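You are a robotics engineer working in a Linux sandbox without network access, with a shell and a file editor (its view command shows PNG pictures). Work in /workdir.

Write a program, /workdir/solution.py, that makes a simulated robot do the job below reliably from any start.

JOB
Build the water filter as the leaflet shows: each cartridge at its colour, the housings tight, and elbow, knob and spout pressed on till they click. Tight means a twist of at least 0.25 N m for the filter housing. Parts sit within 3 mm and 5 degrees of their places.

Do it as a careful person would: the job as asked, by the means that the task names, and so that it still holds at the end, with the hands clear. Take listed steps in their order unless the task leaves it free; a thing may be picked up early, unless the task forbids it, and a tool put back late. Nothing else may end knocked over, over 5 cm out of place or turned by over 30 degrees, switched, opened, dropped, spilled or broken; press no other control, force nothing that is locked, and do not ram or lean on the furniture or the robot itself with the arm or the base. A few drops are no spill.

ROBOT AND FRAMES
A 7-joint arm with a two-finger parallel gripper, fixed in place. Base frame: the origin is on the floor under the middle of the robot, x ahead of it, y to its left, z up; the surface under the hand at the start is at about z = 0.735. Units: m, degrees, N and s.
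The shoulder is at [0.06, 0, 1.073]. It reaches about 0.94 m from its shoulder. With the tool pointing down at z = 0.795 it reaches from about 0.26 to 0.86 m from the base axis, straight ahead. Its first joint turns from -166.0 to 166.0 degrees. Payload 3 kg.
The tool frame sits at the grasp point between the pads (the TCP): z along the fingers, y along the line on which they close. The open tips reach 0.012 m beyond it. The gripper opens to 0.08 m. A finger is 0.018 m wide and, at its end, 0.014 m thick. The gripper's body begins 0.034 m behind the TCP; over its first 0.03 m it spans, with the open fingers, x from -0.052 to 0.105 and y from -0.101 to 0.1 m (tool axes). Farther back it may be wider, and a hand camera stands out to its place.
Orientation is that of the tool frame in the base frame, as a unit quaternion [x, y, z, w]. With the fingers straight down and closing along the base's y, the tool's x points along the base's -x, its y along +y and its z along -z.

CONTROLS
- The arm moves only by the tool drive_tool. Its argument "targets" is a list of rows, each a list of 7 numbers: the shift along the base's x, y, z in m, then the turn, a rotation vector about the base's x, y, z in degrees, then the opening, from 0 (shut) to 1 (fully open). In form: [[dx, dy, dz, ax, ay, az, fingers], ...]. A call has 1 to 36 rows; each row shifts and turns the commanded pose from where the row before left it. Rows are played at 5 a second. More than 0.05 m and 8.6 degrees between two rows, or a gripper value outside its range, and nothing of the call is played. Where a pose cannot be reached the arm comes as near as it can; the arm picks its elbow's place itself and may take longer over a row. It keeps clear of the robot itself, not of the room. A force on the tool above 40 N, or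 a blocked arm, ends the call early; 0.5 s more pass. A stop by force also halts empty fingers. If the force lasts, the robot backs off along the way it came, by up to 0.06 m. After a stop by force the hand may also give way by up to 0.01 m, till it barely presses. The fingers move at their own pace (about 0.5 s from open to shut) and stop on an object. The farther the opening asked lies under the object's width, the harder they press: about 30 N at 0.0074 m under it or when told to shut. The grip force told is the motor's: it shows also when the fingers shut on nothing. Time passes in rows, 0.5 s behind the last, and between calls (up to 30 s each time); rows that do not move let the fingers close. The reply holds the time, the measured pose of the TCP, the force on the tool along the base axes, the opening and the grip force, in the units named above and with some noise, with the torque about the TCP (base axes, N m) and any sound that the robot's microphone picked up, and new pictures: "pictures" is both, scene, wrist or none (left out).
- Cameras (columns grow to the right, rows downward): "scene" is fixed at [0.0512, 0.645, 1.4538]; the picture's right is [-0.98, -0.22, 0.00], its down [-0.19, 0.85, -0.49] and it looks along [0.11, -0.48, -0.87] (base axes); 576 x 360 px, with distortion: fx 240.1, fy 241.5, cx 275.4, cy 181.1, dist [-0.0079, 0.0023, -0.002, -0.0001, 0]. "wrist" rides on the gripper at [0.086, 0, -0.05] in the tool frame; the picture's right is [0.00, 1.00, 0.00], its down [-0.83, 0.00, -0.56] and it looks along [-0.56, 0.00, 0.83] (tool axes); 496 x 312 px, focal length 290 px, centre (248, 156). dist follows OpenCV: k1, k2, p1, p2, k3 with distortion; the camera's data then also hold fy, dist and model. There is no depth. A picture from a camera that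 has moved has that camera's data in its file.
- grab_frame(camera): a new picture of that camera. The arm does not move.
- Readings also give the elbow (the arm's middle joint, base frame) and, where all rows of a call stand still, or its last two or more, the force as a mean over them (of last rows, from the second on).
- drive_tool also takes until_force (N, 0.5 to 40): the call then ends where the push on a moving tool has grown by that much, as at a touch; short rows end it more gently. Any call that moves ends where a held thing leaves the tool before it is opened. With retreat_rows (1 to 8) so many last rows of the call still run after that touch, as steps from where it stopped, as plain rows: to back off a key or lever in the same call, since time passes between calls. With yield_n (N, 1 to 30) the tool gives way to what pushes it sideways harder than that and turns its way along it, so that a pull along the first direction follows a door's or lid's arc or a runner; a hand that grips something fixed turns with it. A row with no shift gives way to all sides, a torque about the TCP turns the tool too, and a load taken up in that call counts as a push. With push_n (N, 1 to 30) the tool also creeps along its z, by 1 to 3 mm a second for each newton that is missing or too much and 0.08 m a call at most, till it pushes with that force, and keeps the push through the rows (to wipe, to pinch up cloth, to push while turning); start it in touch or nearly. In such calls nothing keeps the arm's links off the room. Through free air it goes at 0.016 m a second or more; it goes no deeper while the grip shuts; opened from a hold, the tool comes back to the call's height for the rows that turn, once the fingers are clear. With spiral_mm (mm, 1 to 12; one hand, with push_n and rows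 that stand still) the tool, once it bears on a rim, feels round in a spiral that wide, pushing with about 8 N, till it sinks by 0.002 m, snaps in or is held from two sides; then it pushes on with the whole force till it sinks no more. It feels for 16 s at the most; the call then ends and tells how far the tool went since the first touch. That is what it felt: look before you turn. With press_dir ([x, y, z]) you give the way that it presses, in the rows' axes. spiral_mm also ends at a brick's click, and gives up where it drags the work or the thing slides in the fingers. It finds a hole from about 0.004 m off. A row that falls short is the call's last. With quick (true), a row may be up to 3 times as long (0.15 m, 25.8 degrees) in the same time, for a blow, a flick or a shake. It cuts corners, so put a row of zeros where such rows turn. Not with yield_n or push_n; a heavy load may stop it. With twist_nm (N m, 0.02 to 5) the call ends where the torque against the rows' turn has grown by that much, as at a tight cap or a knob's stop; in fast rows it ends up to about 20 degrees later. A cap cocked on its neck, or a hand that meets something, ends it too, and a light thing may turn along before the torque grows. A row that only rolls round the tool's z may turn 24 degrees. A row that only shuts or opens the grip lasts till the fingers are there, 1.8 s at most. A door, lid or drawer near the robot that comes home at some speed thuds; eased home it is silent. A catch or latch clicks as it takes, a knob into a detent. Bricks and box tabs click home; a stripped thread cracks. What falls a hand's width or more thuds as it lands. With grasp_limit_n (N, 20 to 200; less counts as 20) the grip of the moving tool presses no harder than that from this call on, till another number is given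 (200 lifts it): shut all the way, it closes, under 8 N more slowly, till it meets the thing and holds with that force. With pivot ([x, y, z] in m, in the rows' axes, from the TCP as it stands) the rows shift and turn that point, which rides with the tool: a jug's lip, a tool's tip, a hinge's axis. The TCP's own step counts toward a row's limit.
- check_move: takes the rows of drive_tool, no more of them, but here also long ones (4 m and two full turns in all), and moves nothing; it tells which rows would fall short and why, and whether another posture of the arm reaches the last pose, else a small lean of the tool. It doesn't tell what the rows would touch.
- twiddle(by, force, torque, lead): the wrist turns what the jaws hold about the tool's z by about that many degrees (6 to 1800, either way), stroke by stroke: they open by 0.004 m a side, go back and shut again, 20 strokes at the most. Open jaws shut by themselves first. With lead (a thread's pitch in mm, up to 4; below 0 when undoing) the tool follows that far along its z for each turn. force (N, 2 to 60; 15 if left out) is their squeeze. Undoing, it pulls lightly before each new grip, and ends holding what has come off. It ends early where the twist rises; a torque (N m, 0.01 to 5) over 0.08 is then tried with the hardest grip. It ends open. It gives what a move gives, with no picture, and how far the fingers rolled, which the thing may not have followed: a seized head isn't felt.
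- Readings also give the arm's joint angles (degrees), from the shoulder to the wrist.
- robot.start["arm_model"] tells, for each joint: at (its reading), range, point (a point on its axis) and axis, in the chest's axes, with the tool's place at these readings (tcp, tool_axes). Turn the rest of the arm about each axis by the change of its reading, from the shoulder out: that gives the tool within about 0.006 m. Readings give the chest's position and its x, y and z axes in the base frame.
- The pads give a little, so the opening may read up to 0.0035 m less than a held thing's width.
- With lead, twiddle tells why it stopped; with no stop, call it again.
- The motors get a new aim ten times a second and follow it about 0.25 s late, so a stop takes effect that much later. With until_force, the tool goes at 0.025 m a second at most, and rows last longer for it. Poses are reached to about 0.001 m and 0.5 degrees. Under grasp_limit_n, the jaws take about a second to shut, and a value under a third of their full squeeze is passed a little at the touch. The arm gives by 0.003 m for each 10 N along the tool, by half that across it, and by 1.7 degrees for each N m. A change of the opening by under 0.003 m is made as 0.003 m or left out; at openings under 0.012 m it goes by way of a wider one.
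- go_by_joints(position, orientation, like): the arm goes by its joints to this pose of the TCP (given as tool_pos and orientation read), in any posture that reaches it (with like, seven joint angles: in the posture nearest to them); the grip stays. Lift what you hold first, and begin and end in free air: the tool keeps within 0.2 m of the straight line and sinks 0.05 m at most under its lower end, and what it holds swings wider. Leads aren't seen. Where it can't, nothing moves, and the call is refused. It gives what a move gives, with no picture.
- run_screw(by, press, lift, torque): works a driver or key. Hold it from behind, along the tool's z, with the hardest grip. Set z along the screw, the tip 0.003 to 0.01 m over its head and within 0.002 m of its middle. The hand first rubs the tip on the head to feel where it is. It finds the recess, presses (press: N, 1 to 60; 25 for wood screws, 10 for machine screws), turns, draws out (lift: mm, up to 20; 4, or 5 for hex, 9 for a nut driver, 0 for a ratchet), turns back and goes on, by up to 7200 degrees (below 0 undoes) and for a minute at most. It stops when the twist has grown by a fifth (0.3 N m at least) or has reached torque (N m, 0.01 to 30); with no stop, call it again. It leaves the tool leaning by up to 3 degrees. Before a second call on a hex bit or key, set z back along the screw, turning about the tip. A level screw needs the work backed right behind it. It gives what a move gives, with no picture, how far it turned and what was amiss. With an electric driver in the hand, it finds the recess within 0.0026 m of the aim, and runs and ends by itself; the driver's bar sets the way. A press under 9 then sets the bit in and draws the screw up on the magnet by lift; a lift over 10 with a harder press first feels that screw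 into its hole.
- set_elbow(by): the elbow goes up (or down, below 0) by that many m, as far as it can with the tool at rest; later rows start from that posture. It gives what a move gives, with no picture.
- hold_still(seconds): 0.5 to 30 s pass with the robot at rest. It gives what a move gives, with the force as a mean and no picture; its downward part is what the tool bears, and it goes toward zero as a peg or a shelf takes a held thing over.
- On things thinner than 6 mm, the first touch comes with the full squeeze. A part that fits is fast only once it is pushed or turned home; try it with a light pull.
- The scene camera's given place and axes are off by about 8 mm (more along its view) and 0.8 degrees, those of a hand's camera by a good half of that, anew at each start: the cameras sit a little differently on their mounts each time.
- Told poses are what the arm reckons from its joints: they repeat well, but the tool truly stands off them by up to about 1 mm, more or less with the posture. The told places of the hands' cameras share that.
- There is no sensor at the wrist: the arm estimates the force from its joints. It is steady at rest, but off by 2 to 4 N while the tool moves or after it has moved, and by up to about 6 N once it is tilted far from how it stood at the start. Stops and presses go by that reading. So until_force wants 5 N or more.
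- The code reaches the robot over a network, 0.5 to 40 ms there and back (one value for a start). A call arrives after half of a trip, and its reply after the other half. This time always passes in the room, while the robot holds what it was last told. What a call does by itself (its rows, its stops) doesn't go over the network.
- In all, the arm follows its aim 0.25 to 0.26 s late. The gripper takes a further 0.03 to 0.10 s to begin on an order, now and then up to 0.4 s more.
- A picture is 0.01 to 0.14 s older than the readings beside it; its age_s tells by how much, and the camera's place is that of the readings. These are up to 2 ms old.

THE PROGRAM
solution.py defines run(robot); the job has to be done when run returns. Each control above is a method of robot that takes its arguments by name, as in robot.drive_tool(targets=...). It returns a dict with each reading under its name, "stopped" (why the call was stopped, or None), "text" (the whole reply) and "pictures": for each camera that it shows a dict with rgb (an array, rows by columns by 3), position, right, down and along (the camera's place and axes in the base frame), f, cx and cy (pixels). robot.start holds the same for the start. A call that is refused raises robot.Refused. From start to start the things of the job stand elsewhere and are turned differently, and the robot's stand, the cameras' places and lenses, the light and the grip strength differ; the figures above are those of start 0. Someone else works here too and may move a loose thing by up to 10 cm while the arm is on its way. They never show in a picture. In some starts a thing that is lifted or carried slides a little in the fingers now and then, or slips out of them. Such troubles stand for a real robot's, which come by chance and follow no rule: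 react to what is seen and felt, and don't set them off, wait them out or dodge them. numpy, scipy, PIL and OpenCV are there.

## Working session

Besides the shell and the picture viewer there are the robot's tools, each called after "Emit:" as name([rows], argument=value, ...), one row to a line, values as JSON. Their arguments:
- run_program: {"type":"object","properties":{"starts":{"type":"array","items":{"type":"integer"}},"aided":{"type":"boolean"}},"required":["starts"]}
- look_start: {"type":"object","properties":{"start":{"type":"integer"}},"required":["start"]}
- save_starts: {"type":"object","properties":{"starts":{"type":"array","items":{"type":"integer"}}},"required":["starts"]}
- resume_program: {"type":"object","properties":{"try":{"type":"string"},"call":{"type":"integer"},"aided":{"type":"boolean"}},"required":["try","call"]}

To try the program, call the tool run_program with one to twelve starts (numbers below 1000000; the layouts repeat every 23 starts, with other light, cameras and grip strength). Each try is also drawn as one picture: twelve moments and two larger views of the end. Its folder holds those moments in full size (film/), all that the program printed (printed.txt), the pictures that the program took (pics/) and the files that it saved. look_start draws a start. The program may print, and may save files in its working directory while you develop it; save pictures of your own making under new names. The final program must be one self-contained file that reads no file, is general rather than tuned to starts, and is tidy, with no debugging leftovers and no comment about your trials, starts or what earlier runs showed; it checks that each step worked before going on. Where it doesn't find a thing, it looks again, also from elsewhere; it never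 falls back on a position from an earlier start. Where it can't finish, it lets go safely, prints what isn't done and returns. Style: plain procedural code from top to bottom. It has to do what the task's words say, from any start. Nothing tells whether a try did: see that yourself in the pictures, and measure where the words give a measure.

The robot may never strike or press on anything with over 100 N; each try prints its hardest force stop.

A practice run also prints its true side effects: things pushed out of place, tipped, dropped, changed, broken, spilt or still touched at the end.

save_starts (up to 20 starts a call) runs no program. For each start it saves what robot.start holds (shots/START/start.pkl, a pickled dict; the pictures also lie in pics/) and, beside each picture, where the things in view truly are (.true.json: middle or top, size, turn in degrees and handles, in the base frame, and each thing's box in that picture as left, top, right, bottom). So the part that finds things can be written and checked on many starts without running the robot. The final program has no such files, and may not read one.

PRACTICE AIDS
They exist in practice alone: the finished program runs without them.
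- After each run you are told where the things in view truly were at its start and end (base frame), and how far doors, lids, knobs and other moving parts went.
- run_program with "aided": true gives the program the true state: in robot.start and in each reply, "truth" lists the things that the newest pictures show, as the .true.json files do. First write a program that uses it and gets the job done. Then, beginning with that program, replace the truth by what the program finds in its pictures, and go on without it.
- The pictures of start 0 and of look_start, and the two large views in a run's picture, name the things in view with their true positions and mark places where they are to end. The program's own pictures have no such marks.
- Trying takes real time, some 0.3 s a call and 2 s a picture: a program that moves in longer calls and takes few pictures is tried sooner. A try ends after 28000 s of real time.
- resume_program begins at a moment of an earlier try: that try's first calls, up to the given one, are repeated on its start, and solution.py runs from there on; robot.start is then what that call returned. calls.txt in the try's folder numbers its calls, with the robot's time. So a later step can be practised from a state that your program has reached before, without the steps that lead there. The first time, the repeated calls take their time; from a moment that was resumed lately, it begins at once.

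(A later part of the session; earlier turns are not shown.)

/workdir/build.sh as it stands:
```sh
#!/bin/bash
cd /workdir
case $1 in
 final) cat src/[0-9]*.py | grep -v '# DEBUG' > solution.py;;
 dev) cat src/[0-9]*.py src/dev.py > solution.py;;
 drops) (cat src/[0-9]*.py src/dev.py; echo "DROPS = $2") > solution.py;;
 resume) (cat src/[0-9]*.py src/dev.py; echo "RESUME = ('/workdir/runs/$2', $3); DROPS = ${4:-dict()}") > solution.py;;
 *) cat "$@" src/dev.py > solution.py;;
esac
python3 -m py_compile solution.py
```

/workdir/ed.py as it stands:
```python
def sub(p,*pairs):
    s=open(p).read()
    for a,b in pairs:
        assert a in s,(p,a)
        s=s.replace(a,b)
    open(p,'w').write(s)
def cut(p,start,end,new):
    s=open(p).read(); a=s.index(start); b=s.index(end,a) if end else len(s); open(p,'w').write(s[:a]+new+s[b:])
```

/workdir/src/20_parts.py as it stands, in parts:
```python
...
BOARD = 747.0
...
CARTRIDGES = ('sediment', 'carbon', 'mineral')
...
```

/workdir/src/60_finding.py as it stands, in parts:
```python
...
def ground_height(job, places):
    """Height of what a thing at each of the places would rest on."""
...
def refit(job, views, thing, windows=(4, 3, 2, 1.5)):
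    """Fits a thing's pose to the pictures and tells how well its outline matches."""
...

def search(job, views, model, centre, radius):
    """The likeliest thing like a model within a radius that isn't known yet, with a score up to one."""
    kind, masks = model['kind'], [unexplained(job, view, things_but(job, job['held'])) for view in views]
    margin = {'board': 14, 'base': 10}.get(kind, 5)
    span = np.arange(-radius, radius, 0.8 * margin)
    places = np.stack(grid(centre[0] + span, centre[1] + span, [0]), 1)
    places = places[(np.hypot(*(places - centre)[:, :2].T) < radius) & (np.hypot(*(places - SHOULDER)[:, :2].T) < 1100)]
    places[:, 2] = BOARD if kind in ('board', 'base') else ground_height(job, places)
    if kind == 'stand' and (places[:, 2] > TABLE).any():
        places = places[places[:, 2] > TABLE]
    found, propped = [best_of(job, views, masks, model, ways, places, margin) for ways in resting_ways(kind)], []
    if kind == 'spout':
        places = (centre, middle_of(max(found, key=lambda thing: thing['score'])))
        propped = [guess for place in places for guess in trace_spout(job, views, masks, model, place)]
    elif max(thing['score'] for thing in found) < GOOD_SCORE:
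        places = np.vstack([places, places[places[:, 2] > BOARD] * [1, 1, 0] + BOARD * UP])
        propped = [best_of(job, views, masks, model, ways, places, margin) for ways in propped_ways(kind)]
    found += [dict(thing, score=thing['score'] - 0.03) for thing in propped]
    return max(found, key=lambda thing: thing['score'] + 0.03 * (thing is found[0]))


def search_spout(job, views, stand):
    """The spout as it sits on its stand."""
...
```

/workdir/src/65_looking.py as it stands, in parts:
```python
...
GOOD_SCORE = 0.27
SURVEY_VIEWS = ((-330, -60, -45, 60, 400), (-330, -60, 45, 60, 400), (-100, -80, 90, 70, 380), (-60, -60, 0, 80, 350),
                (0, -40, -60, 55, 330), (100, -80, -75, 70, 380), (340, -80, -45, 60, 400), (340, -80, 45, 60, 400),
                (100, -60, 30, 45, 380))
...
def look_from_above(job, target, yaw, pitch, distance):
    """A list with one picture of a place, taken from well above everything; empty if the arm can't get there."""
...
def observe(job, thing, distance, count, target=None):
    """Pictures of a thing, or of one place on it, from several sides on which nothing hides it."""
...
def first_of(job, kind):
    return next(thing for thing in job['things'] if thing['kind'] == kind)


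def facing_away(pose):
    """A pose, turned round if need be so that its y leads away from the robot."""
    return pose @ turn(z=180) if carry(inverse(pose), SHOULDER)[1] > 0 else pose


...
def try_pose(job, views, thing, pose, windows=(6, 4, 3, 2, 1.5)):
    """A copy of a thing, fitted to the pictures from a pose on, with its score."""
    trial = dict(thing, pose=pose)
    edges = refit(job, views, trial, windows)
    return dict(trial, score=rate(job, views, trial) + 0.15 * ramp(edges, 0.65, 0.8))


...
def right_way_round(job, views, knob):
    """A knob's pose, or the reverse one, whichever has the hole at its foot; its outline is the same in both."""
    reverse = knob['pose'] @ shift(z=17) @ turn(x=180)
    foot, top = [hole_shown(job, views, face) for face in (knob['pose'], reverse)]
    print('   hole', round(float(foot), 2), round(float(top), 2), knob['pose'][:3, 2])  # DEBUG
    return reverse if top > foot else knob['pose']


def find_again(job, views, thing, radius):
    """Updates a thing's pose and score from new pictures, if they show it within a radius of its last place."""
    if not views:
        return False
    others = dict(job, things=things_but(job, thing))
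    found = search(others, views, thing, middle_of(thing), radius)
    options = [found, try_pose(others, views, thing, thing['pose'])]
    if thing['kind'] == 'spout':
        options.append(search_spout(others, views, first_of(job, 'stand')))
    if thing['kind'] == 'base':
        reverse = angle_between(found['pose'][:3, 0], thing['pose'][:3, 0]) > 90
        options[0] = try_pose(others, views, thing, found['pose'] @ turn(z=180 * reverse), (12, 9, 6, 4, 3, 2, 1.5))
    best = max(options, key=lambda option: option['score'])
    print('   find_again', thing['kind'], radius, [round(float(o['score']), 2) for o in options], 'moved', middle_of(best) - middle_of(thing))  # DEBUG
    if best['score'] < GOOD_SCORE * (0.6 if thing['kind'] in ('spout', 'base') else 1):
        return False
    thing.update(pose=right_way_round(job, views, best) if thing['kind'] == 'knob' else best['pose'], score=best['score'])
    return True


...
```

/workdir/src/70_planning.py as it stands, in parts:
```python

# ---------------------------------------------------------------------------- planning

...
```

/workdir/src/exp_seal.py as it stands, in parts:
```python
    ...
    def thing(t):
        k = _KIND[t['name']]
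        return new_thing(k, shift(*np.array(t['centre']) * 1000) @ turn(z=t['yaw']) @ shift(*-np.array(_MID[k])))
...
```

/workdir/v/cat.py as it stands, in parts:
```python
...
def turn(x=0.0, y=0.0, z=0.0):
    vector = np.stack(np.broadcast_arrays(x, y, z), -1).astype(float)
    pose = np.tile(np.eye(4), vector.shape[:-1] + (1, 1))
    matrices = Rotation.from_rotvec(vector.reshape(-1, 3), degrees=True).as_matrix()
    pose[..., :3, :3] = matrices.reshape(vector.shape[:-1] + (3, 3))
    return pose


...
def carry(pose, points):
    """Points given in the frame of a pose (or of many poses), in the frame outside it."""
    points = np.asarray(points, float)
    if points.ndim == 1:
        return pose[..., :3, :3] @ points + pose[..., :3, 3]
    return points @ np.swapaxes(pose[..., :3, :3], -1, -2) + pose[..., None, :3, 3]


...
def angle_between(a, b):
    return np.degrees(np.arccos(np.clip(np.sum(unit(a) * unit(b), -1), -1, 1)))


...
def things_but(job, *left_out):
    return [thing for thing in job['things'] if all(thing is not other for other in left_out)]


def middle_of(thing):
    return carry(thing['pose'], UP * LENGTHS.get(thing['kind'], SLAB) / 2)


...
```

View /workdir/v/a.png

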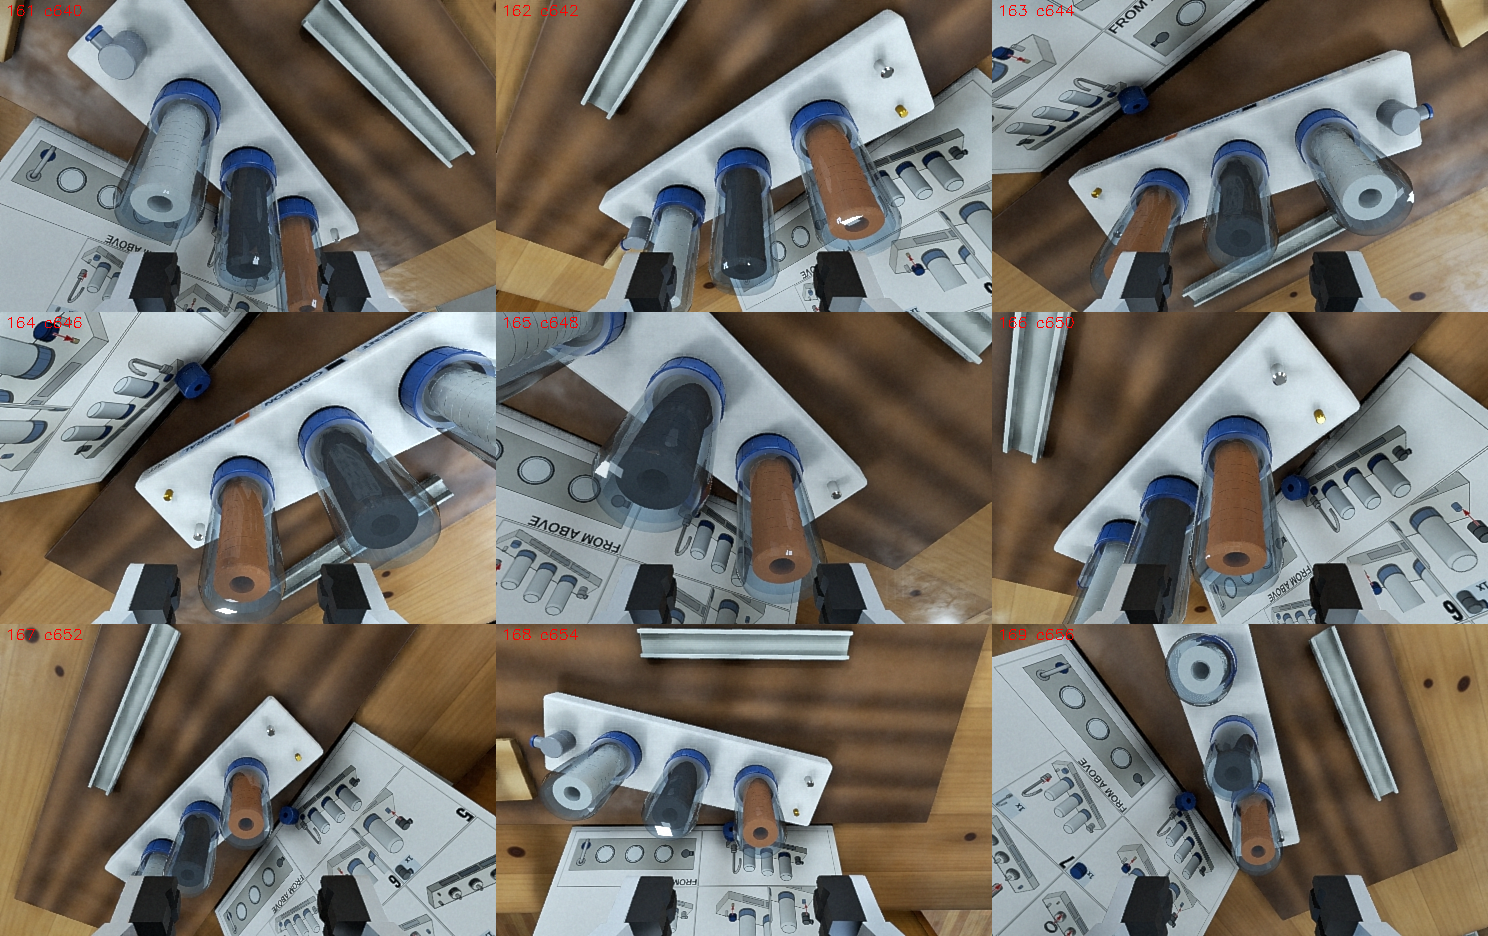

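```bash
cd /workdir && cat ed.py && cat > v/e1.py <<'EOF'
from ed import *
sub('src/60_finding.py',
("""def search(job, views, model, centre, radius):
    \"\"\"The likeliest thing like a model within a radius that isn't known yet, with a score up to one.\"\"\"
""","""def search(job, views, model, centre, radius, shunned=()):
    \"\"\"The likeliest thing like a model within a radius that isn't known yet or at a shunned place, with a score up to one.\"\"\"
"""),
("""    places[:, 2] = BOARD if kind in ('board', 'base') else ground_height(job, places)
""","""    for place in shunned:
        places = places[np.hypot(*(places - place)[:, :2].T) > 30]
    places[:, 2] = BOARD if kind in ('board', 'base') else ground_height(job, places)
"""))
cut('src/65_looking.py','def find_again(','# ---------------------------------------------------------------------------- planning' if False else None,'') if False else None
s=open('src/65_looking.py').read()
i=s.index('def find_again(')
s=s[:i]+'''def likeliest(job, views, thing, centre, radius, shunned=()):
    """A copy of a thing with the pose, within a radius or at its last place, that matches new pictures best."""
    if not views:
        return dict(thing, score=0.0)
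    others = dict(job, things=things_but(job, thing))
    options = [search(others, views, thing, centre, radius, shunned)]
    if thing['kind'] == 'base':
        reverse = angle_between(options[0]['pose'][:3, 0], thing['pose'][:3, 0]) > 90
        options = [try_pose(others, views, thing, options[0]['pose'] @ turn(z=180 * reverse), (12, 9, 6, 4, 3, 2, 1.5))]
    if not shunned:
        options.append(try_pose(others, views, thing, thing['pose']))
    if thing['kind'] == 'spout':
        options.append(search_spout(others, views, first_of(job, 'stand')))
    best = max(options, key=lambda option: option['score'])
    print('   likeliest', thing['kind'], radius, [round(float(o['score']), 2) for o in options], 'at', middle_of(best).round(), 'moved', middle_of(best) - middle_of(thing))  # DEBUG
    return dict(best, pose=right_way_round(job, views, best)) if thing['kind'] == 'knob' else best


def look_around(job, place, sweep):
    """Pictures from above: of the surroundings of a place in the first sweep, of the whole table in the later ones."""
    if sweep == 0:
        spots = [(np.r_[place[:2], BOARD], yaw, 65, 430) for yaw in (-60, 0, 60)]
    else:
        frame, side = facing_away(job['base']['pose']), (1, -1)[sweep % 2 == 0]
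        spots = [(carry(frame, (x, y + 35 * side - 35, 0)), side * yaw, pitch, far + 60) for x, y, yaw, pitch, far in SURVEY_VIEWS]
    return [view for spot in spots for view in look_from_above(job, *spot)]


def locate(job, thing):
    """Looks closely at a thing and tells whether it is found.

    Where it isn't, the search widens, and each new guess gets a close look; the best of these gets a second one in the end.
    """
    kind, last, rejected = thing['kind'], middle_of(thing), []
    distance = {'housing': 270, 'spout': 300, 'base': 380, **dict.fromkeys(CARTRIDGES, 250)}.get(kind, 200)
    supports = [first_of(job, name) for held, name in (('seal', 'rest'), ('spout', 'stand')) if held == kind]
    for _ in range(8):
        before, sweep = middle_of(thing), len(rejected)
        views = observe(job, thing, distance, 3 + sweep // 2)
        seen = likeliest(job, views, thing, before, 60)
        if seen['score'] > GOOD_SCORE * (0.55 if sweep == 4 else 0.6 if kind in ('spout', 'base') else 1):
            thing.update(pose=seen['pose'], score=seen['score'])
            for support in supports:
                refit(job, views, support)
            if np.linalg.norm(middle_of(thing) - before) < 45:
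                return True
            continue
        rejected.append(seen)
        if sweep >= 3:
            thing['pose'] = max(rejected, key=lambda guess: guess['score'])['pose']
            if sweep == 4:
                break
            continue
        views = look_around(job, last, sweep)
        for support in supports:
            moved = likeliest(job, views, support, middle_of(support), 130)
            support['pose'] = moved['pose'] if moved['score'] > GOOD_SCORE else support['pose']
        centre, radius = ((last, 220), (last, 450), (middle_of(job['base']), 700))[sweep]
        thing['pose'] = likeliest(job, views, thing, centre, radius, [middle_of(guess) for guess in rejected[:sweep]])['pose']
    return False
'''
open('src/65_looking.py','w').write(s)
EOF
PYTHONPATH=. python3 v/e1.py && grep -n "find_again" src/*.py; ./build.sh dev
```

```text
def sub(p,*pairs):
    s=open(p).read()
    for a,b in pairs:
        assert a in s,(p,a)
        s=s.replace(a,b)
    open(p,'w').write(s)
def cut(p,start,end,new):
    s=open(p).read(); a=s.index(start); b=s.index(end,a) if end else len(s); open(p,'w').write(s[:a]+new+s[b:])
```

```bash
cd /workdir && cat > v/e1.py <<'EOF'
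from ed import *
sub('src/65_looking.py',
("[middle_of(guess) for guess in rejected[:sweep]])['pose']","[middle_of(guess) for guess in rejected if sweep])['pose']"))
EOF
PYTHONPATH=. python3 v/e1.py && ./build.sh dev
```

```text
(no output)
```

Emit:
run_program(starts=[46,48,49,52,53,54,55,56,57,58,59,61], aided=true)

```text
start 46: the program ran to its end; ended at 1567 s after 671 calls; force stops 0; side effects: none; picture: runs/038_start46/film.png
truly, at the start (base frame, m): filter base middle [0.651, 0.495, 0.783], turned -45.0 degrees; housing seal middle [0.443, 0.511, 0.762], turned -45.0 degrees; sediment cartridge middle [0.898, 0.206, 0.784], turned -105.0 degrees; housing seal middle [0.506, 0.449, 0.762], turned -45.0 degrees; carbon cartridge middle [0.741, 0.23, 0.796], turned 53.0 degrees; housing seal middle [0.568, 0.387, 0.762], turned -45.0 degrees; mineral cartridge middle [0.697, 0.049, 0.751], turned 136.0 degrees; filter housing middle [0.479, 0.777, 0.774], turned 58.0 degrees; filter housing middle [0.421, 0.616, 0.808], turned -45.0 degrees; filter housing middle [0.344, 0.657, 0.774], turned -146.0 degrees; spout middle [0.841, 0.308, 0.845], turned -85.0 degrees; tap knob middle [0.694, 0.3, 0.756], turned 148.0 degrees; inlet elbow middle [0.63, 0.326, 0.763], turned -135.0 degrees; seal rest middle [0.506, 0.449, 0.753], turned -45.0 degrees
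truly, at the end (base frame, m): filter base middle [0.651, 0.494, 0.783], turned -45.0 degrees; housing seal middle [0.715, 0.43, 0.784], turned -81.0 degrees; sediment cartridge middle [0.588, 0.557, 0.848], turned -49.0 degrees; housing seal middle [0.587, 0.557, 0.784], turned -43.0 degrees; carbon cartridge middle [0.652, 0.494, 0.848], turned 74.0 degrees; housing seal middle [0.652, 0.494, 0.784], turned -49.0 degrees; mineral cartridge middle [0.715, 0.43, 0.848], turned -53.0 degrees; filter housing middle [0.715, 0.43, 0.848], turned 67.0 degrees; filter housing middle [0.588, 0.557, 0.848], turned -69.0 degrees; filter housing middle [0.651, 0.494, 0.848], turned 61.0 degrees; spout middle [0.757, 0.378, 0.867], turned -45.0 degrees; tap knob middle [0.744, 0.364, 0.791], turned 146.0 degrees; inlet elbow middle [0.536, 0.609, 0.797], turned -46.0 degrees; seal rest middle [0.512, 0.445, 0.753], turned -45.0 degrees
0  The water filter is built.
cpu 178 calls 671 pictures 173 t 1566.8 MB 368 forced {}

start 48: the program ran to its end; ended at 1501 s after 639 calls; force stops 0; side effects: none; picture: runs/038_start48/film.png
truly, at the start (base frame, m): filter base middle [0.651, 0.495, 0.783], turned -45.0 degrees; housing seal middle [0.443, 0.511, 0.762], turned -45.0 degrees; sediment cartridge middle [0.843, 0.134, 0.784], turned -116.0 degrees; housing seal middle [0.506, 0.449, 0.762], turned -45.0 degrees; carbon cartridge middle [0.73, 0.205, 0.796], turned -114.0 degrees; housing seal middle [0.568, 0.387, 0.762], turned -45.0 degrees; mineral cartridge middle [0.68, 0.109, 0.784], turned -41.0 degrees; filter housing middle [0.366, 0.785, 0.768], turned 135.0 degrees; filter housing middle [0.421, 0.616, 0.808], turned -45.0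 degrees; filter housing middle [0.321, 0.566, 0.774], turned -28.0 degrees; spout middle [0.841, 0.308, 0.845], turned -85.0 degrees; tap knob middle [0.665, 0.283, 0.756], turned -45.0 degrees; inlet elbow middle [0.63, 0.326, 0.763], turned -135.0 degrees; seal rest middle [0.506, 0.449, 0.753], turned -45.0 degrees; walnut pastry board middle [0.622, 0.467, 0.741], turned -45.0 degrees
truly, at the end (base frame, m): filter base middle [0.65, 0.494, 0.783], turned -45.0 degrees; housing seal middle [0.715, 0.431, 0.784], turned -49.0 degrees; sediment cartridge middle [0.586, 0.557, 0.848], turned -90.0 degrees; housing seal middle [0.587, 0.558, 0.784], turned -43.0 degrees; carbon cartridge middle [0.651, 0.494, 0.848], turned -95.0 degrees; housing seal middle [0.651, 0.494, 0.784], turned -47.0 degrees; mineral cartridge middle [0.714, 0.43, 0.848], turned 102.0 degrees; filter housing middle [0.714, 0.431, 0.848], turned 79.0 degrees; filter housing middle [0.587, 0.557, 0.848], turned -61.0 degrees; filter housing middle [0.65, 0.494, 0.848], turned 68.0 degrees; spout middle [0.757, 0.378, 0.867], turned -45.0 degrees; tap knob middle [0.743, 0.364, 0.791], turned -57.0 degrees; inlet elbow middle [0.535, 0.609, 0.797], turned -46.0 degrees; seal rest middle [0.508, 0.448, 0.753], turned -45.0 degrees; walnut pastry board middle [0.623, 0.467, 0.741], turned -45.0 degrees
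2 spiral elbow 552 [-0.52 -0.56 0.74]; spiral knob 601 [-0.11 2.62 -0.01] The water filter is built.
cpu 174 calls 639 pictures 160 t 1501.2 MB 370 forced {}

start 49: the program ran to its end; ended at 1530 s after 655 calls; force stops 0; side effects: none; picture: runs/038_start49/film.png
truly, at the start (base frame, m): filter base middle [0.701, -0.117, 0.783], turned -91.0 degrees; housing seal middle [0.57, 0.044, 0.762], turned -91.0 degrees; sediment cartridge middle [0.634, -0.526, 0.784], turned 36.0 degrees; housing seal middle [0.568, -0.044, 0.762], turned -91.0 degrees; carbon cartridge middle [0.544, -0.366, 0.796], turned 71.0 degrees; housing seal middle [0.566, -0.132, 0.762], turned -91.0 degrees; mineral cartridge middle [0.535, -0.417, 0.796], turned 94.0 degrees; filter housing middle [0.782, 0.199, 0.774], turned 145.0 degrees; filter housing middle [0.698, 0.153, 0.774], turned 169.0 degrees; filter housing middle [0.548, 0.18, 0.774], turned -53.0 degrees; spout middle [0.698, -0.384, 0.845], turned -131.0 degrees; tap knob middle [0.587, -0.269, 0.756], turned 5.0 degrees; inlet elbow middle [0.564, -0.219, 0.763], turned 179.0 degrees; seal rest middle [0.568, -0.044, 0.753], turned -91.0 degrees; walnut pastry board middle [0.661, -0.116, 0.741], turned -91.0 degrees
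truly, at the end (base frame, m): filter base middle [0.7, -0.117, 0.783], turned -91.0 degrees; housing seal middle [0.698, -0.207, 0.784], turned -137.0 degrees; sediment cartridge middle [0.702, -0.027, 0.848], turned 80.0 degrees; housing seal middle [0.703, -0.027, 0.784], turned -108.0 degrees; carbon cartridge middle [0.7, -0.118, 0.848], turned 102.0 degrees; housing seal middle [0.7, -0.118, 0.784], turned -111.0 degrees; mineral cartridge middle [0.698, -0.207, 0.848], turned 126.0 degrees; filter housing middle [0.703, -0.027, 0.848], turned -98.0 degrees; filter housing middle [0.698, -0.207, 0.848], turned -128.0 degrees; filter housing middle [0.7, -0.117, 0.848], turned -113.0 degrees; spout middle [0.689, -0.274, 0.867], turned -92.0 degrees; tap knob middle [0.669, -0.273, 0.791], turned 54.0 degrees; inlet elbow middle [0.704, 0.046, 0.797], turned -92.0 degrees; seal rest middle [0.568, -0.044, 0.753], turned -91.0 degrees; walnut pastry board middle [0.661, -0.116, 0.741], turned -91.0 degrees
1 spiral knob 619 [ 0.04 -0.08 0.17] The water filter is built.
cpu 191 calls 655 pictures 166 t 1530.1 MB 369 forced {}

start 52: the program ran to its end; ended at 1747 s after 825 calls; force stops 0; side effects: none; picture: runs/038_start52/film.png
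truly, at the start (base frame, m): filter base middle [0.651, 0.495, 0.783], turned -45.0 degrees; housing seal middle [0.443, 0.511, 0.762], turned -45.0 degrees; sediment cartridge middle [0.893, 0.187, 0.784], turned 166.0 degrees; housing seal middle [0.506, 0.449, 0.762], turned -45.0 degrees; carbon cartridge middle [0.689, 0.176, 0.796], turned 40.0 degrees; housing seal middle [0.568, 0.387, 0.762], turned -45.0 degrees; mineral cartridge middle [0.812, 0.121, 0.784], turned 23.0 degrees; filter housing middle [0.518, 0.746, 0.774], turned 32.0 degrees; filter housing middle [0.421, 0.616, 0.808], turned -45.0 degrees; filter housing middle [0.328, 0.596, 0.774], turned 4.0 degrees; spout middle [0.841, 0.308, 0.845], turned -85.0 degrees; tap knob middle [0.669, 0.269, 0.756], turned 156.0 degrees; inlet elbow middle [0.63, 0.326, 0.763], turned -135.0 degrees
truly, at the end (base frame, m): filter base middle [0.651, 0.497, 0.783], turned -45.0 degrees; housing seal middle [0.715, 0.434, 0.784], turned -85.0 degrees; sediment cartridge middle [0.587, 0.56, 0.848], turned -121.0 degrees; carbon cartridge middle [0.651, 0.497, 0.848], turned 66.0 degrees; mineral cartridge middle [0.715, 0.433, 0.848], turned 41.0 degrees; filter housing middle [0.715, 0.434, 0.848], turned 68.0 degrees; filter housing middle [0.588, 0.561, 0.848], turned -65.0 degrees; filter housing middle [0.651, 0.497, 0.848], turned 74.0 degrees; spout middle [0.757, 0.381, 0.867], turned -45.0 degrees; tap knob middle [0.743, 0.367, 0.791], turned 147.0 degrees; inlet elbow middle [0.536, 0.612, 0.797], turned -44.0 degrees
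4 dropped elbow 544; insert failed spout 683; insert failed spout 726; insert failed spout 769 The water filter is built.
cpu 182 calls 825 pictures 182 t 1747.4 MB 368 forced {}

start 53: the program ran to its end; ended at 3532 s after 1331 calls; force stops 0; side effects: none; picture: runs/038_start53/film.png
truly, at the start (base frame, m): filter base middle [0.641, 0.498, 0.783], turned -46.0 degrees; housing seal middle [0.408, 0.476, 0.762], turned -45.0 degrees; sediment cartridge middle [0.821, 0.18, 0.796], turned -116.0 degrees; housing seal middle [0.47, 0.414, 0.762], turned -45.0 degrees; carbon cartridge middle [0.635, 0.165, 0.796], turned -166.0 degrees; housing seal middle [0.533, 0.351, 0.762], turned -45.0 degrees; mineral cartridge middle [0.803, 0.088, 0.784], turned 100.0 degrees; filter housing middle [0.486, 0.703, 0.774], turned 5.0 degrees; filter housing middle [0.378, 0.572, 0.774], turned 55.0 degrees; filter housing middle [0.28, 0.613, 0.773], turned 135.0 degrees; spout middle [0.806, 0.272, 0.845], turned -85.0 degrees; tap knob middle [0.63, 0.233, 0.756], turned -134.0 degrees; inlet elbow middle [0.594, 0.29, 0.763], turned -135.0 degrees; seal rest middle [0.47, 0.414, 0.753], turned -45.0 degrees; walnut pastry board middle [0.587, 0.431, 0.741], turned -45.0 degrees
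truly, at the end (base frame, m): filter base middle [0.642, 0.498, 0.783], turned -46.0 degrees; housing seal middle [0.705, 0.434, 0.784], turned 11.0 degrees; sediment cartridge middle [0.579, 0.563, 0.848], turned -143.0 degrees; housing seal middle [0.579, 0.563, 0.784], turned -32.0 degrees; carbon cartridge middle [0.643, 0.498, 0.848], turned -45.0 degrees; housing seal middle [0.643, 0.498, 0.784], turned -40.0 degrees; mineral cartridge middle [0.705, 0.434, 0.848], turned 131.0 degrees; filter housing middle [0.705, 0.434, 0.848], turned 53.0 degrees; filter housing middle [0.579, 0.563, 0.848], turned 66.0 degrees; filter housing middle [0.642, 0.498, 0.848], turned 59.0 degrees; spout middle [0.802, 0.275, 0.844], turned -90.0 degrees; tap knob middle [0.63, 0.232, 0.756], turned -134.0 degrees; inlet elbow middle [0.151, 0.509, 0.747], turned -94.0 degrees; seal rest middle [0.471, 0.414, 0.753], turned -45.0 degrees; walnut pastry board middle [0.587, 0.431, 0.741], turned -45.0 degrees
7 line_up: not got there mineral 209; insert failed mineral 209; dropped mineral 209; line_up: not got there elbow 624; insert failed elbow 624; dropped elbow 624; dropped elbow 1290 Not done: elbow, knob, spout
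cpu 962 calls 1331 pictures 354 t 3531.5 MB 245 forced {}

start 54: the program ran to its end; ended at 1428 s after 609 calls; force stops 0; side effects: none; picture: runs/038_start54/film.png
truly, at the start (base frame, m): filter base middle [0.71, -0.16, 0.783], turned -90.0 degrees; housing seal middle [0.575, -0.002, 0.762], turned -90.0 degrees; sediment cartridge middle [0.593, -0.539, 0.784], turned 160.0 degrees; housing seal middle [0.575, -0.09, 0.762], turned -90.0 degrees; carbon cartridge middle [0.535, -0.417, 0.796], turned 134.0 degrees; housing seal middle [0.575, -0.178, 0.762], turned -90.0 degrees; mineral cartridge middle [0.487, -0.513, 0.784], turned 41.0 degrees; filter housing middle [0.804, 0.155, 0.774], turned 137.0 degrees; filter housing middle [0.645, 0.131, 0.774], turned 36.0 degrees; filter housing middle [0.549, 0.178, 0.774], turned -180.0 degrees; spout middle [0.712, -0.427, 0.845], turned -130.0 degrees; tap knob middle [0.57, -0.32, 0.756], turned -90.0 degrees; inlet elbow middle [0.576, -0.265, 0.763], turned 180.0 degrees; seal rest middle [0.575, -0.09, 0.753], turned -90.0 degrees; walnut pastry board middle [0.67, -0.16, 0.741], turned -90.0 degrees
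truly, at the end (base frame, m): filter base middle [0.71, -0.16, 0.783], turned -90.0 degrees; housing seal middle [0.711, -0.249, 0.784], turned -127.0 degrees; sediment cartridge middle [0.711, -0.07, 0.848], turned -164.0 degrees; housing seal middle [0.712, -0.069, 0.784], turned -95.0 degrees; carbon cartridge middle [0.711, -0.159, 0.848], turned 157.0 degrees; housing seal middle [0.71, -0.16, 0.784], turned -93.0 degrees; mineral cartridge middle [0.71, -0.25, 0.848], turned 67.0 degrees; filter housing middle [0.71, -0.16, 0.848], turned -128.0 degrees; filter housing middle [0.711, -0.07, 0.848], turned -104.0 degrees; filter housing middle [0.71, -0.25, 0.848], turned -43.0 degrees; spout middle [0.703, -0.316, 0.867], turned -90.0 degrees; tap knob middle [0.683, -0.316, 0.791], turned -125.0 degrees; inlet elbow middle [0.711, 0.003, 0.797], turned -91.0 degrees; seal rest middle [0.576, -0.089, 0.753], turned -90.0 degrees; walnut pastry board middle [0.67, -0.16, 0.741], turned -90.0 degrees
truly, parts that move: grounds drawer slides from 0 (shut) to 80 (open) mm: -0 at the start, -0 to -0 on the way, -0 at the end
1 spiral elbow 527 [0.02 0.69 0.06] The water filter is built.
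cpu 177 calls 609 pictures 154 t 1428.4 MB 369 forced {}

start 55: the program ran to its end; ended at 1605 s after 699 calls; force stops 0; side effects: none; picture: runs/038_start55/film.png
truly, at the start (base frame, m): filter base middle [0.642, 0.416, 0.783], turned -44.0 degrees; housing seal middle [0.434, 0.428, 0.762], turned -44.0 degrees; sediment cartridge middle [0.893, 0.038, 0.752], turned 39.0 degrees; housing seal middle [0.498, 0.367, 0.762], turned -44.0 degrees; carbon cartridge middle [0.575, 0.089, 0.752], turned -45.0 degrees; housing seal middle [0.561, 0.306, 0.762], turned -44.0 degrees; mineral cartridge middle [0.819, -0.032, 0.751], turned 46.0 degrees; filter housing middle [0.327, 0.685, 0.768], turned 139.0 degrees; filter housing middle [0.41, 0.533, 0.808], turned -44.0 degrees; filter housing middle [0.325, 0.57, 0.774], turned -118.0 degrees; spout middle [0.835, 0.232, 0.845], turned -84.0 degrees; tap knob middle [0.683, 0.203, 0.756], turned 8.0 degrees; inlet elbow middle [0.624, 0.246, 0.763], turned -134.0 degrees; seal rest middle [0.498, 0.367, 0.753], turned -44.0 degrees
truly, at the end (base frame, m): filter base middle [0.642, 0.416, 0.783], turned -44.0 degrees; sediment cartridge middle [0.576, 0.478, 0.848], turned 23.0 degrees; housing seal middle [0.577, 0.479, 0.784], turned -53.0 degrees; carbon cartridge middle [0.641, 0.416, 0.848], turned -12.0 degrees; housing seal middle [0.641, 0.416, 0.784], turned -49.0 degrees; mineral cartridge middle [0.706, 0.353, 0.848], turned -59.0 degrees; filter housing middle [0.642, 0.416, 0.848], turned -21.0 degrees; filter housing middle [0.577, 0.478, 0.848], turned -62.0 degrees; filter housing middle [0.706, 0.354, 0.848], turned -178.0 degrees; spout middle [0.75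, 0.302, 0.867], turned -44.0 degrees; tap knob middle [0.736, 0.288, 0.791], turned -35.0 degrees; inlet elbow middle [0.524, 0.529, 0.797], turned -45.0 degrees; seal rest middle [0.499, 0.367, 0.753], turned -44.0 degrees
1 spiral elbow 614 [-0.25 -0.2 1.81] The water filter is built.
cpu 195 calls 699 pictures 178 t 1605.2 MB 368 forced {}

start 56: the program ran to its end; ended at 1788 s after 765 calls; force stops 0; side effects: none; picture: runs/038_start56/film.png
truly, at the start (base frame, m): filter base middle [0.573, 0.482, 0.783], turned -44.0 degrees; housing seal middle [0.373, 0.511, 0.762], turned -45.0 degrees; sediment cartridge middle [0.862, 0.162, 0.751], turned 44.0 degrees; housing seal middle [0.435, 0.449, 0.762], turned -45.0 degrees; carbon cartridge middle [0.541, 0.151, 0.751], turned 135.0 degrees; housing seal middle [0.497, 0.387, 0.762], turned -45.0 degrees; mineral cartridge middle [0.714, 0.175, 0.796], turned 26.0 degrees; filter housing middle [0.277, 0.748, 0.769], turned 135.0 degrees; filter housing middle [0.35, 0.616, 0.808], turned -45.0 degrees; filter housing middle [0.236, 0.644, 0.774], turned 135.0 degrees; spout middle [0.77, 0.308, 0.845], turned -85.0 degrees; tap knob middle [0.594, 0.283, 0.756], turned -45.0 degrees; inlet elbow middle [0.564, 0.329, 0.76], turned 69.0 degrees; seal rest middle [0.435, 0.449, 0.753], turned -45.0 degrees
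truly, at the end (base frame, m): filter base middle [0.573, 0.483, 0.783], turned -44.0 degrees; housing seal middle [0.638, 0.421, 0.784], turned -86.0 degrees; sediment cartridge middle [0.508, 0.545, 0.848], turned 160.0 degrees; housing seal middle [0.509, 0.545, 0.784], turned -48.0 degrees; carbon cartridge middle [0.573, 0.483, 0.848], turned -156.0 degrees; housing seal middle [0.574, 0.483, 0.784], turned -49.0 degrees; mineral cartridge middle [0.637, 0.42, 0.848], turned 43.0 degrees; filter housing middle [0.637, 0.42, 0.848], turned -28.0 degrees; filter housing middle [0.508, 0.545, 0.848], turned -64.0 degrees; filter housing middle [0.573, 0.483, 0.848], turned -45.0 degrees; spout middle [0.681, 0.368, 0.867], turned -44.0 degrees; tap knob middle [0.667, 0.354, 0.791], turned -91.0 degrees; inlet elbow middle [0.456, 0.596, 0.797], turned -44.0 degrees; seal rest middle [0.435, 0.45, 0.753], turned -45.0 degrees
2 insert failed spout 700; dropped spout 700 The water filter is built.
cpu 222 calls 765 pictures 197 t 1787.8 MB 369 forced {}

start 57: the program ran to its end; ended at 1556 s after 672 calls; force stops 0; side effects: none; picture: runs/038_start57/film.png
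truly, at the start (base frame, m): filter base middle [0.701, 0.484, 0.783], turned -50.0 degrees; housing seal middle [0.479, 0.476, 0.762], turned -45.0 degrees; sediment cartridge middle [0.93, 0.151, 0.784], turned 44.0 degrees; housing seal middle [0.541, 0.414, 0.762], turned -45.0 degrees; carbon cartridge middle [0.716, 0.17, 0.796], turned -58.0 degrees; housing seal middle [0.603, 0.351, 0.762], turned -45.0 degrees; mineral cartridge middle [0.762, 0.034, 0.784], turned -75.0 degrees; filter housing middle [0.423, 0.774, 0.768], turned 135.0 degrees; filter housing middle [0.456, 0.581, 0.808], turned -45.0 degrees; filter housing middle [0.368, 0.629, 0.774], turned 135.0 degrees; spout middle [0.876, 0.273, 0.845], turned -85.0 degrees; tap knob middle [0.7, 0.247, 0.756], turned -45.0 degrees; inlet elbow middle [0.685, 0.32, 0.76], turned 141.0 degrees; seal rest middle [0.541, 0.414, 0.753], turned -45.0 degrees
truly, at the end (base frame, m): filter base middle [0.7, 0.482, 0.783], turned -51.0 degrees; housing seal middle [0.758, 0.412, 0.784], turned -22.0 degrees; sediment cartridge middle [0.643, 0.551, 0.848], turned 118.0 degrees; housing seal middle [0.642, 0.552, 0.784], turned 154.0 degrees; carbon cartridge middle [0.7, 0.482, 0.848], turned -118.0 degrees; housing seal middle [0.7, 0.482, 0.784], turned 159.0 degrees; mineral cartridge middle [0.758, 0.413, 0.848], turned -112.0 degrees; filter housing middle [0.757, 0.412, 0.848], turned 60.0 degrees; filter housing middle [0.643, 0.551, 0.848], turned -143.0 degrees; filter housing middle [0.7, 0.482, 0.848], turned 176.0 degrees; spout middle [0.794, 0.356, 0.867], turned -50.0 degrees; tap knob middle [0.779, 0.343, 0.791], turned -96.0 degrees; inlet elbow middle [0.596, 0.607, 0.797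], turned -48.0 degrees; seal rest middle [0.541, 0.414, 0.753], turned -45.0 degrees
2 spiral elbow 586 [ 1.16 -0.42 0.28]; spiral knob 637 [-1.31 -1.22 0.57] The water filter is built.
cpu 186 calls 672 pictures 173 t 1556.2 MB 384 forced {}

start 58: the program ran to its end; ended at 1604 s after 694 calls; force stops 0; side effects: none; picture: runs/038_start58/film.png
truly, at the start (base frame, m): filter base middle [0.615, 0.46, 0.783], turned -45.0 degrees; housing seal middle [0.408, 0.476, 0.762], turned -45.0 degrees; sediment cartridge middle [0.792, 0.184, 0.796], turned -45.0 degrees; housing seal middle [0.47, 0.414, 0.762], turned -45.0 degrees; carbon cartridge middle [0.706, 0.185, 0.796], turned 77.0 degrees; housing seal middle [0.532, 0.351, 0.762], turned -45.0 degrees; mineral cartridge middle [0.827, 0.111, 0.784], turned -24.0 degrees; filter housing middle [0.412, 0.708, 0.774], turned 111.0 degrees; filter housing middle [0.373, 0.615, 0.774], turned -73.0 degrees; filter housing middle [0.261, 0.586, 0.774], turned -120.0 degrees; spout middle [0.806, 0.273, 0.845], turned -85.0 degrees; tap knob middle [0.666, 0.235, 0.756], turned 98.0 degrees; inlet elbow middle [0.594, 0.29, 0.763], turned -135.0 degrees
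truly, at the end (base frame, m): filter base middle [0.615, 0.459, 0.783], turned -45.0 degrees; housing seal middle [0.679, 0.396, 0.784], turned -47.0 degrees; sediment cartridge middle [0.552, 0.523, 0.848], turned -61.0 degrees; housing seal middle [0.552, 0.522, 0.784], turned -41.0 degrees; carbon cartridge middle [0.615, 0.459, 0.848], turned 98.0 degrees; housing seal middle [0.616, 0.459, 0.784], turned -51.0 degrees; mineral cartridge middle [0.679, 0.395, 0.848], turned 31.0 degrees; filter housing middle [0.679, 0.396, 0.848], turned 7.0 degrees; filter housing middle [0.552, 0.523, 0.848], turned -91.0 degrees; filter housing middle [0.615, 0.459, 0.848], turned -105.0 degrees; spout middle [0.721, 0.343, 0.867], turned -45.0 degrees; tap knob middle [0.707, 0.329, 0.791], turned 49.0 degrees; inlet elbow middle [0.5, 0.575, 0.797], turned -45.0 degrees
1 spiral elbow 610 [-0.07 0.39 3.06] The water filter is built.
cpu 194 calls 694 pictures 179 t 1604.0 MB 369 forced {}

start 59: the program ran to its end; ended at 1649 s after 719 calls; force stops 0; side effects: none; picture: runs/038_start59/film.png
truly, at the start (base frame, m): filter base middle [0.686, 0.459, 0.783], turned -45.0 degrees; housing seal middle [0.479, 0.476, 0.762], turned -45.0 degrees; sediment cartridge middle [0.891, 0.062, 0.751], turned 22.0 degrees; housing seal middle [0.541, 0.414, 0.762], turned -45.0 degrees; carbon cartridge middle [0.737, 0.155, 0.796], turned -83.0 degrees; housing seal middle [0.603, 0.351, 0.762], turned -45.0 degrees; mineral cartridge middle [0.856, 0.023, 0.752], turned -142.0 degrees; filter housing middle [0.514, 0.699, 0.774], turned 146.0 degrees; filter housing middle [0.483, 0.591, 0.774], turned -156.0 degrees; filter housing middle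 [0.354, 0.529, 0.774], turned -57.0 degrees; spout middle [0.876, 0.272, 0.845], turned -85.0 degrees; tap knob middle [0.7, 0.247, 0.756], turned -45.0 degrees; inlet elbow middle [0.665, 0.29, 0.763], turned -135.0 degrees; seal rest middle [0.541, 0.414, 0.753], turned -45.0 degrees
truly, at the end (base frame, m): filter base middle [0.687, 0.46, 0.783], turned -45.0 degrees; housing seal middle [0.751, 0.396, 0.784], turned 132.0 degrees; sediment cartridge middle [0.623, 0.523, 0.848], turned 53.0 degrees; housing seal middle [0.623, 0.523, 0.784], turned -43.0 degrees; carbon cartridge middle [0.687, 0.459, 0.848], turned -60.0 degrees; housing seal middle [0.686, 0.459, 0.784], turned -45.0 degrees; mineral cartridge middle [0.75, 0.395, 0.848], turned -22.0 degrees; filter housing middle [0.75, 0.396, 0.848], turned 121.0 degrees; filter housing middle [0.687, 0.46, 0.848], turned 53.0 degrees; filter housing middle [0.623, 0.523, 0.848], turned 68.0 degrees; spout middle [0.793, 0.343, 0.867], turned -45.0 degrees; tap knob middle [0.779, 0.33, 0.791], turned -99.0 degrees; inlet elbow middle [0.572, 0.575, 0.797], turned -46.0 degrees; seal rest middle [0.543, 0.413, 0.753], turned -45.0 degrees
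0  The water filter is built.
cpu 194 calls 719 pictures 186 t 1649.3 MB 368 forced {}

start 61: the program ran to its end; ended at 1750 s after 769 calls; force stops 0; side effects: none; picture: runs/038_start61/film.png
truly, at the start (base frame, m): filter base middle [0.651, 0.495, 0.783], turned -45.0 degrees; housing seal middle [0.443, 0.511, 0.762], turned -45.0 degrees; sediment cartridge middle [0.827, 0.219, 0.796], turned -45.0 degrees; housing seal middle [0.506, 0.449, 0.762], turned -45.0 degrees; carbon cartridge middle [0.663, 0.162, 0.784], turned -67.0 degrees; housing seal middle [0.568, 0.387, 0.762], turned -45.0 degrees; mineral cartridge middle [0.771, 0.182, 0.796], turned 149.0 degrees; filter housing middle [0.434, 0.762, 0.774], turned 44.0 degrees; filter housing middle [0.46, 0.644, 0.774], turned -143.0 degrees; filter housing middle [0.34, 0.589, 0.774], turned 11.0 degrees; spout middle [0.841, 0.308, 0.845], turned -85.0 degrees; tap knob middle [0.671, 0.265, 0.756], turned -120.0 degrees; inlet elbow middle [0.655, 0.356, 0.76], turned -23.0 degrees
truly, at the end (base frame, m): filter base middle [0.652, 0.494, 0.783], turned -45.0 degrees; housing seal middle [0.716, 0.43, 0.784], turned -73.0 degrees; sediment cartridge middle [0.589, 0.558, 0.848], turned -55.0 degrees; housing seal middle [0.588, 0.558, 0.784], turned -17.0 degrees; carbon cartridge middle [0.652, 0.494, 0.848], turned 64.0 degrees; mineral cartridge middle [0.715, 0.43, 0.848], turned 164.0 degrees; filter housing middle [0.715, 0.43, 0.848], turned 67.0 degrees; filter housing middle [0.588, 0.558, 0.848], turned 148.0 degrees; filter housing middle [0.652, 0.494, 0.848], turned 64.0 degrees; spout middle [0.757, 0.377, 0.867], turned -45.0 degrees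; tap knob middle [0.743, 0.363, 0.791], turned -131.0 degrees; inlet elbow middle [0.537, 0.609, 0.797], turned -44.0 degrees
9 dropped seal 141; pick_up: not lifted seal 162 stopped in row 4: t; dropped seal 162; line_up: not got there housing 331; insert failed housing 331; dropped housing 331; pick_up: not lifted housing 448 stopped in row 4; dropped housing 448; spiral knob 733 [-0.72 -0.5 0.8 ] The water filter is built.
cpu 194 calls 769 pictures 201 t 1750.4 MB 369 forced {}
```

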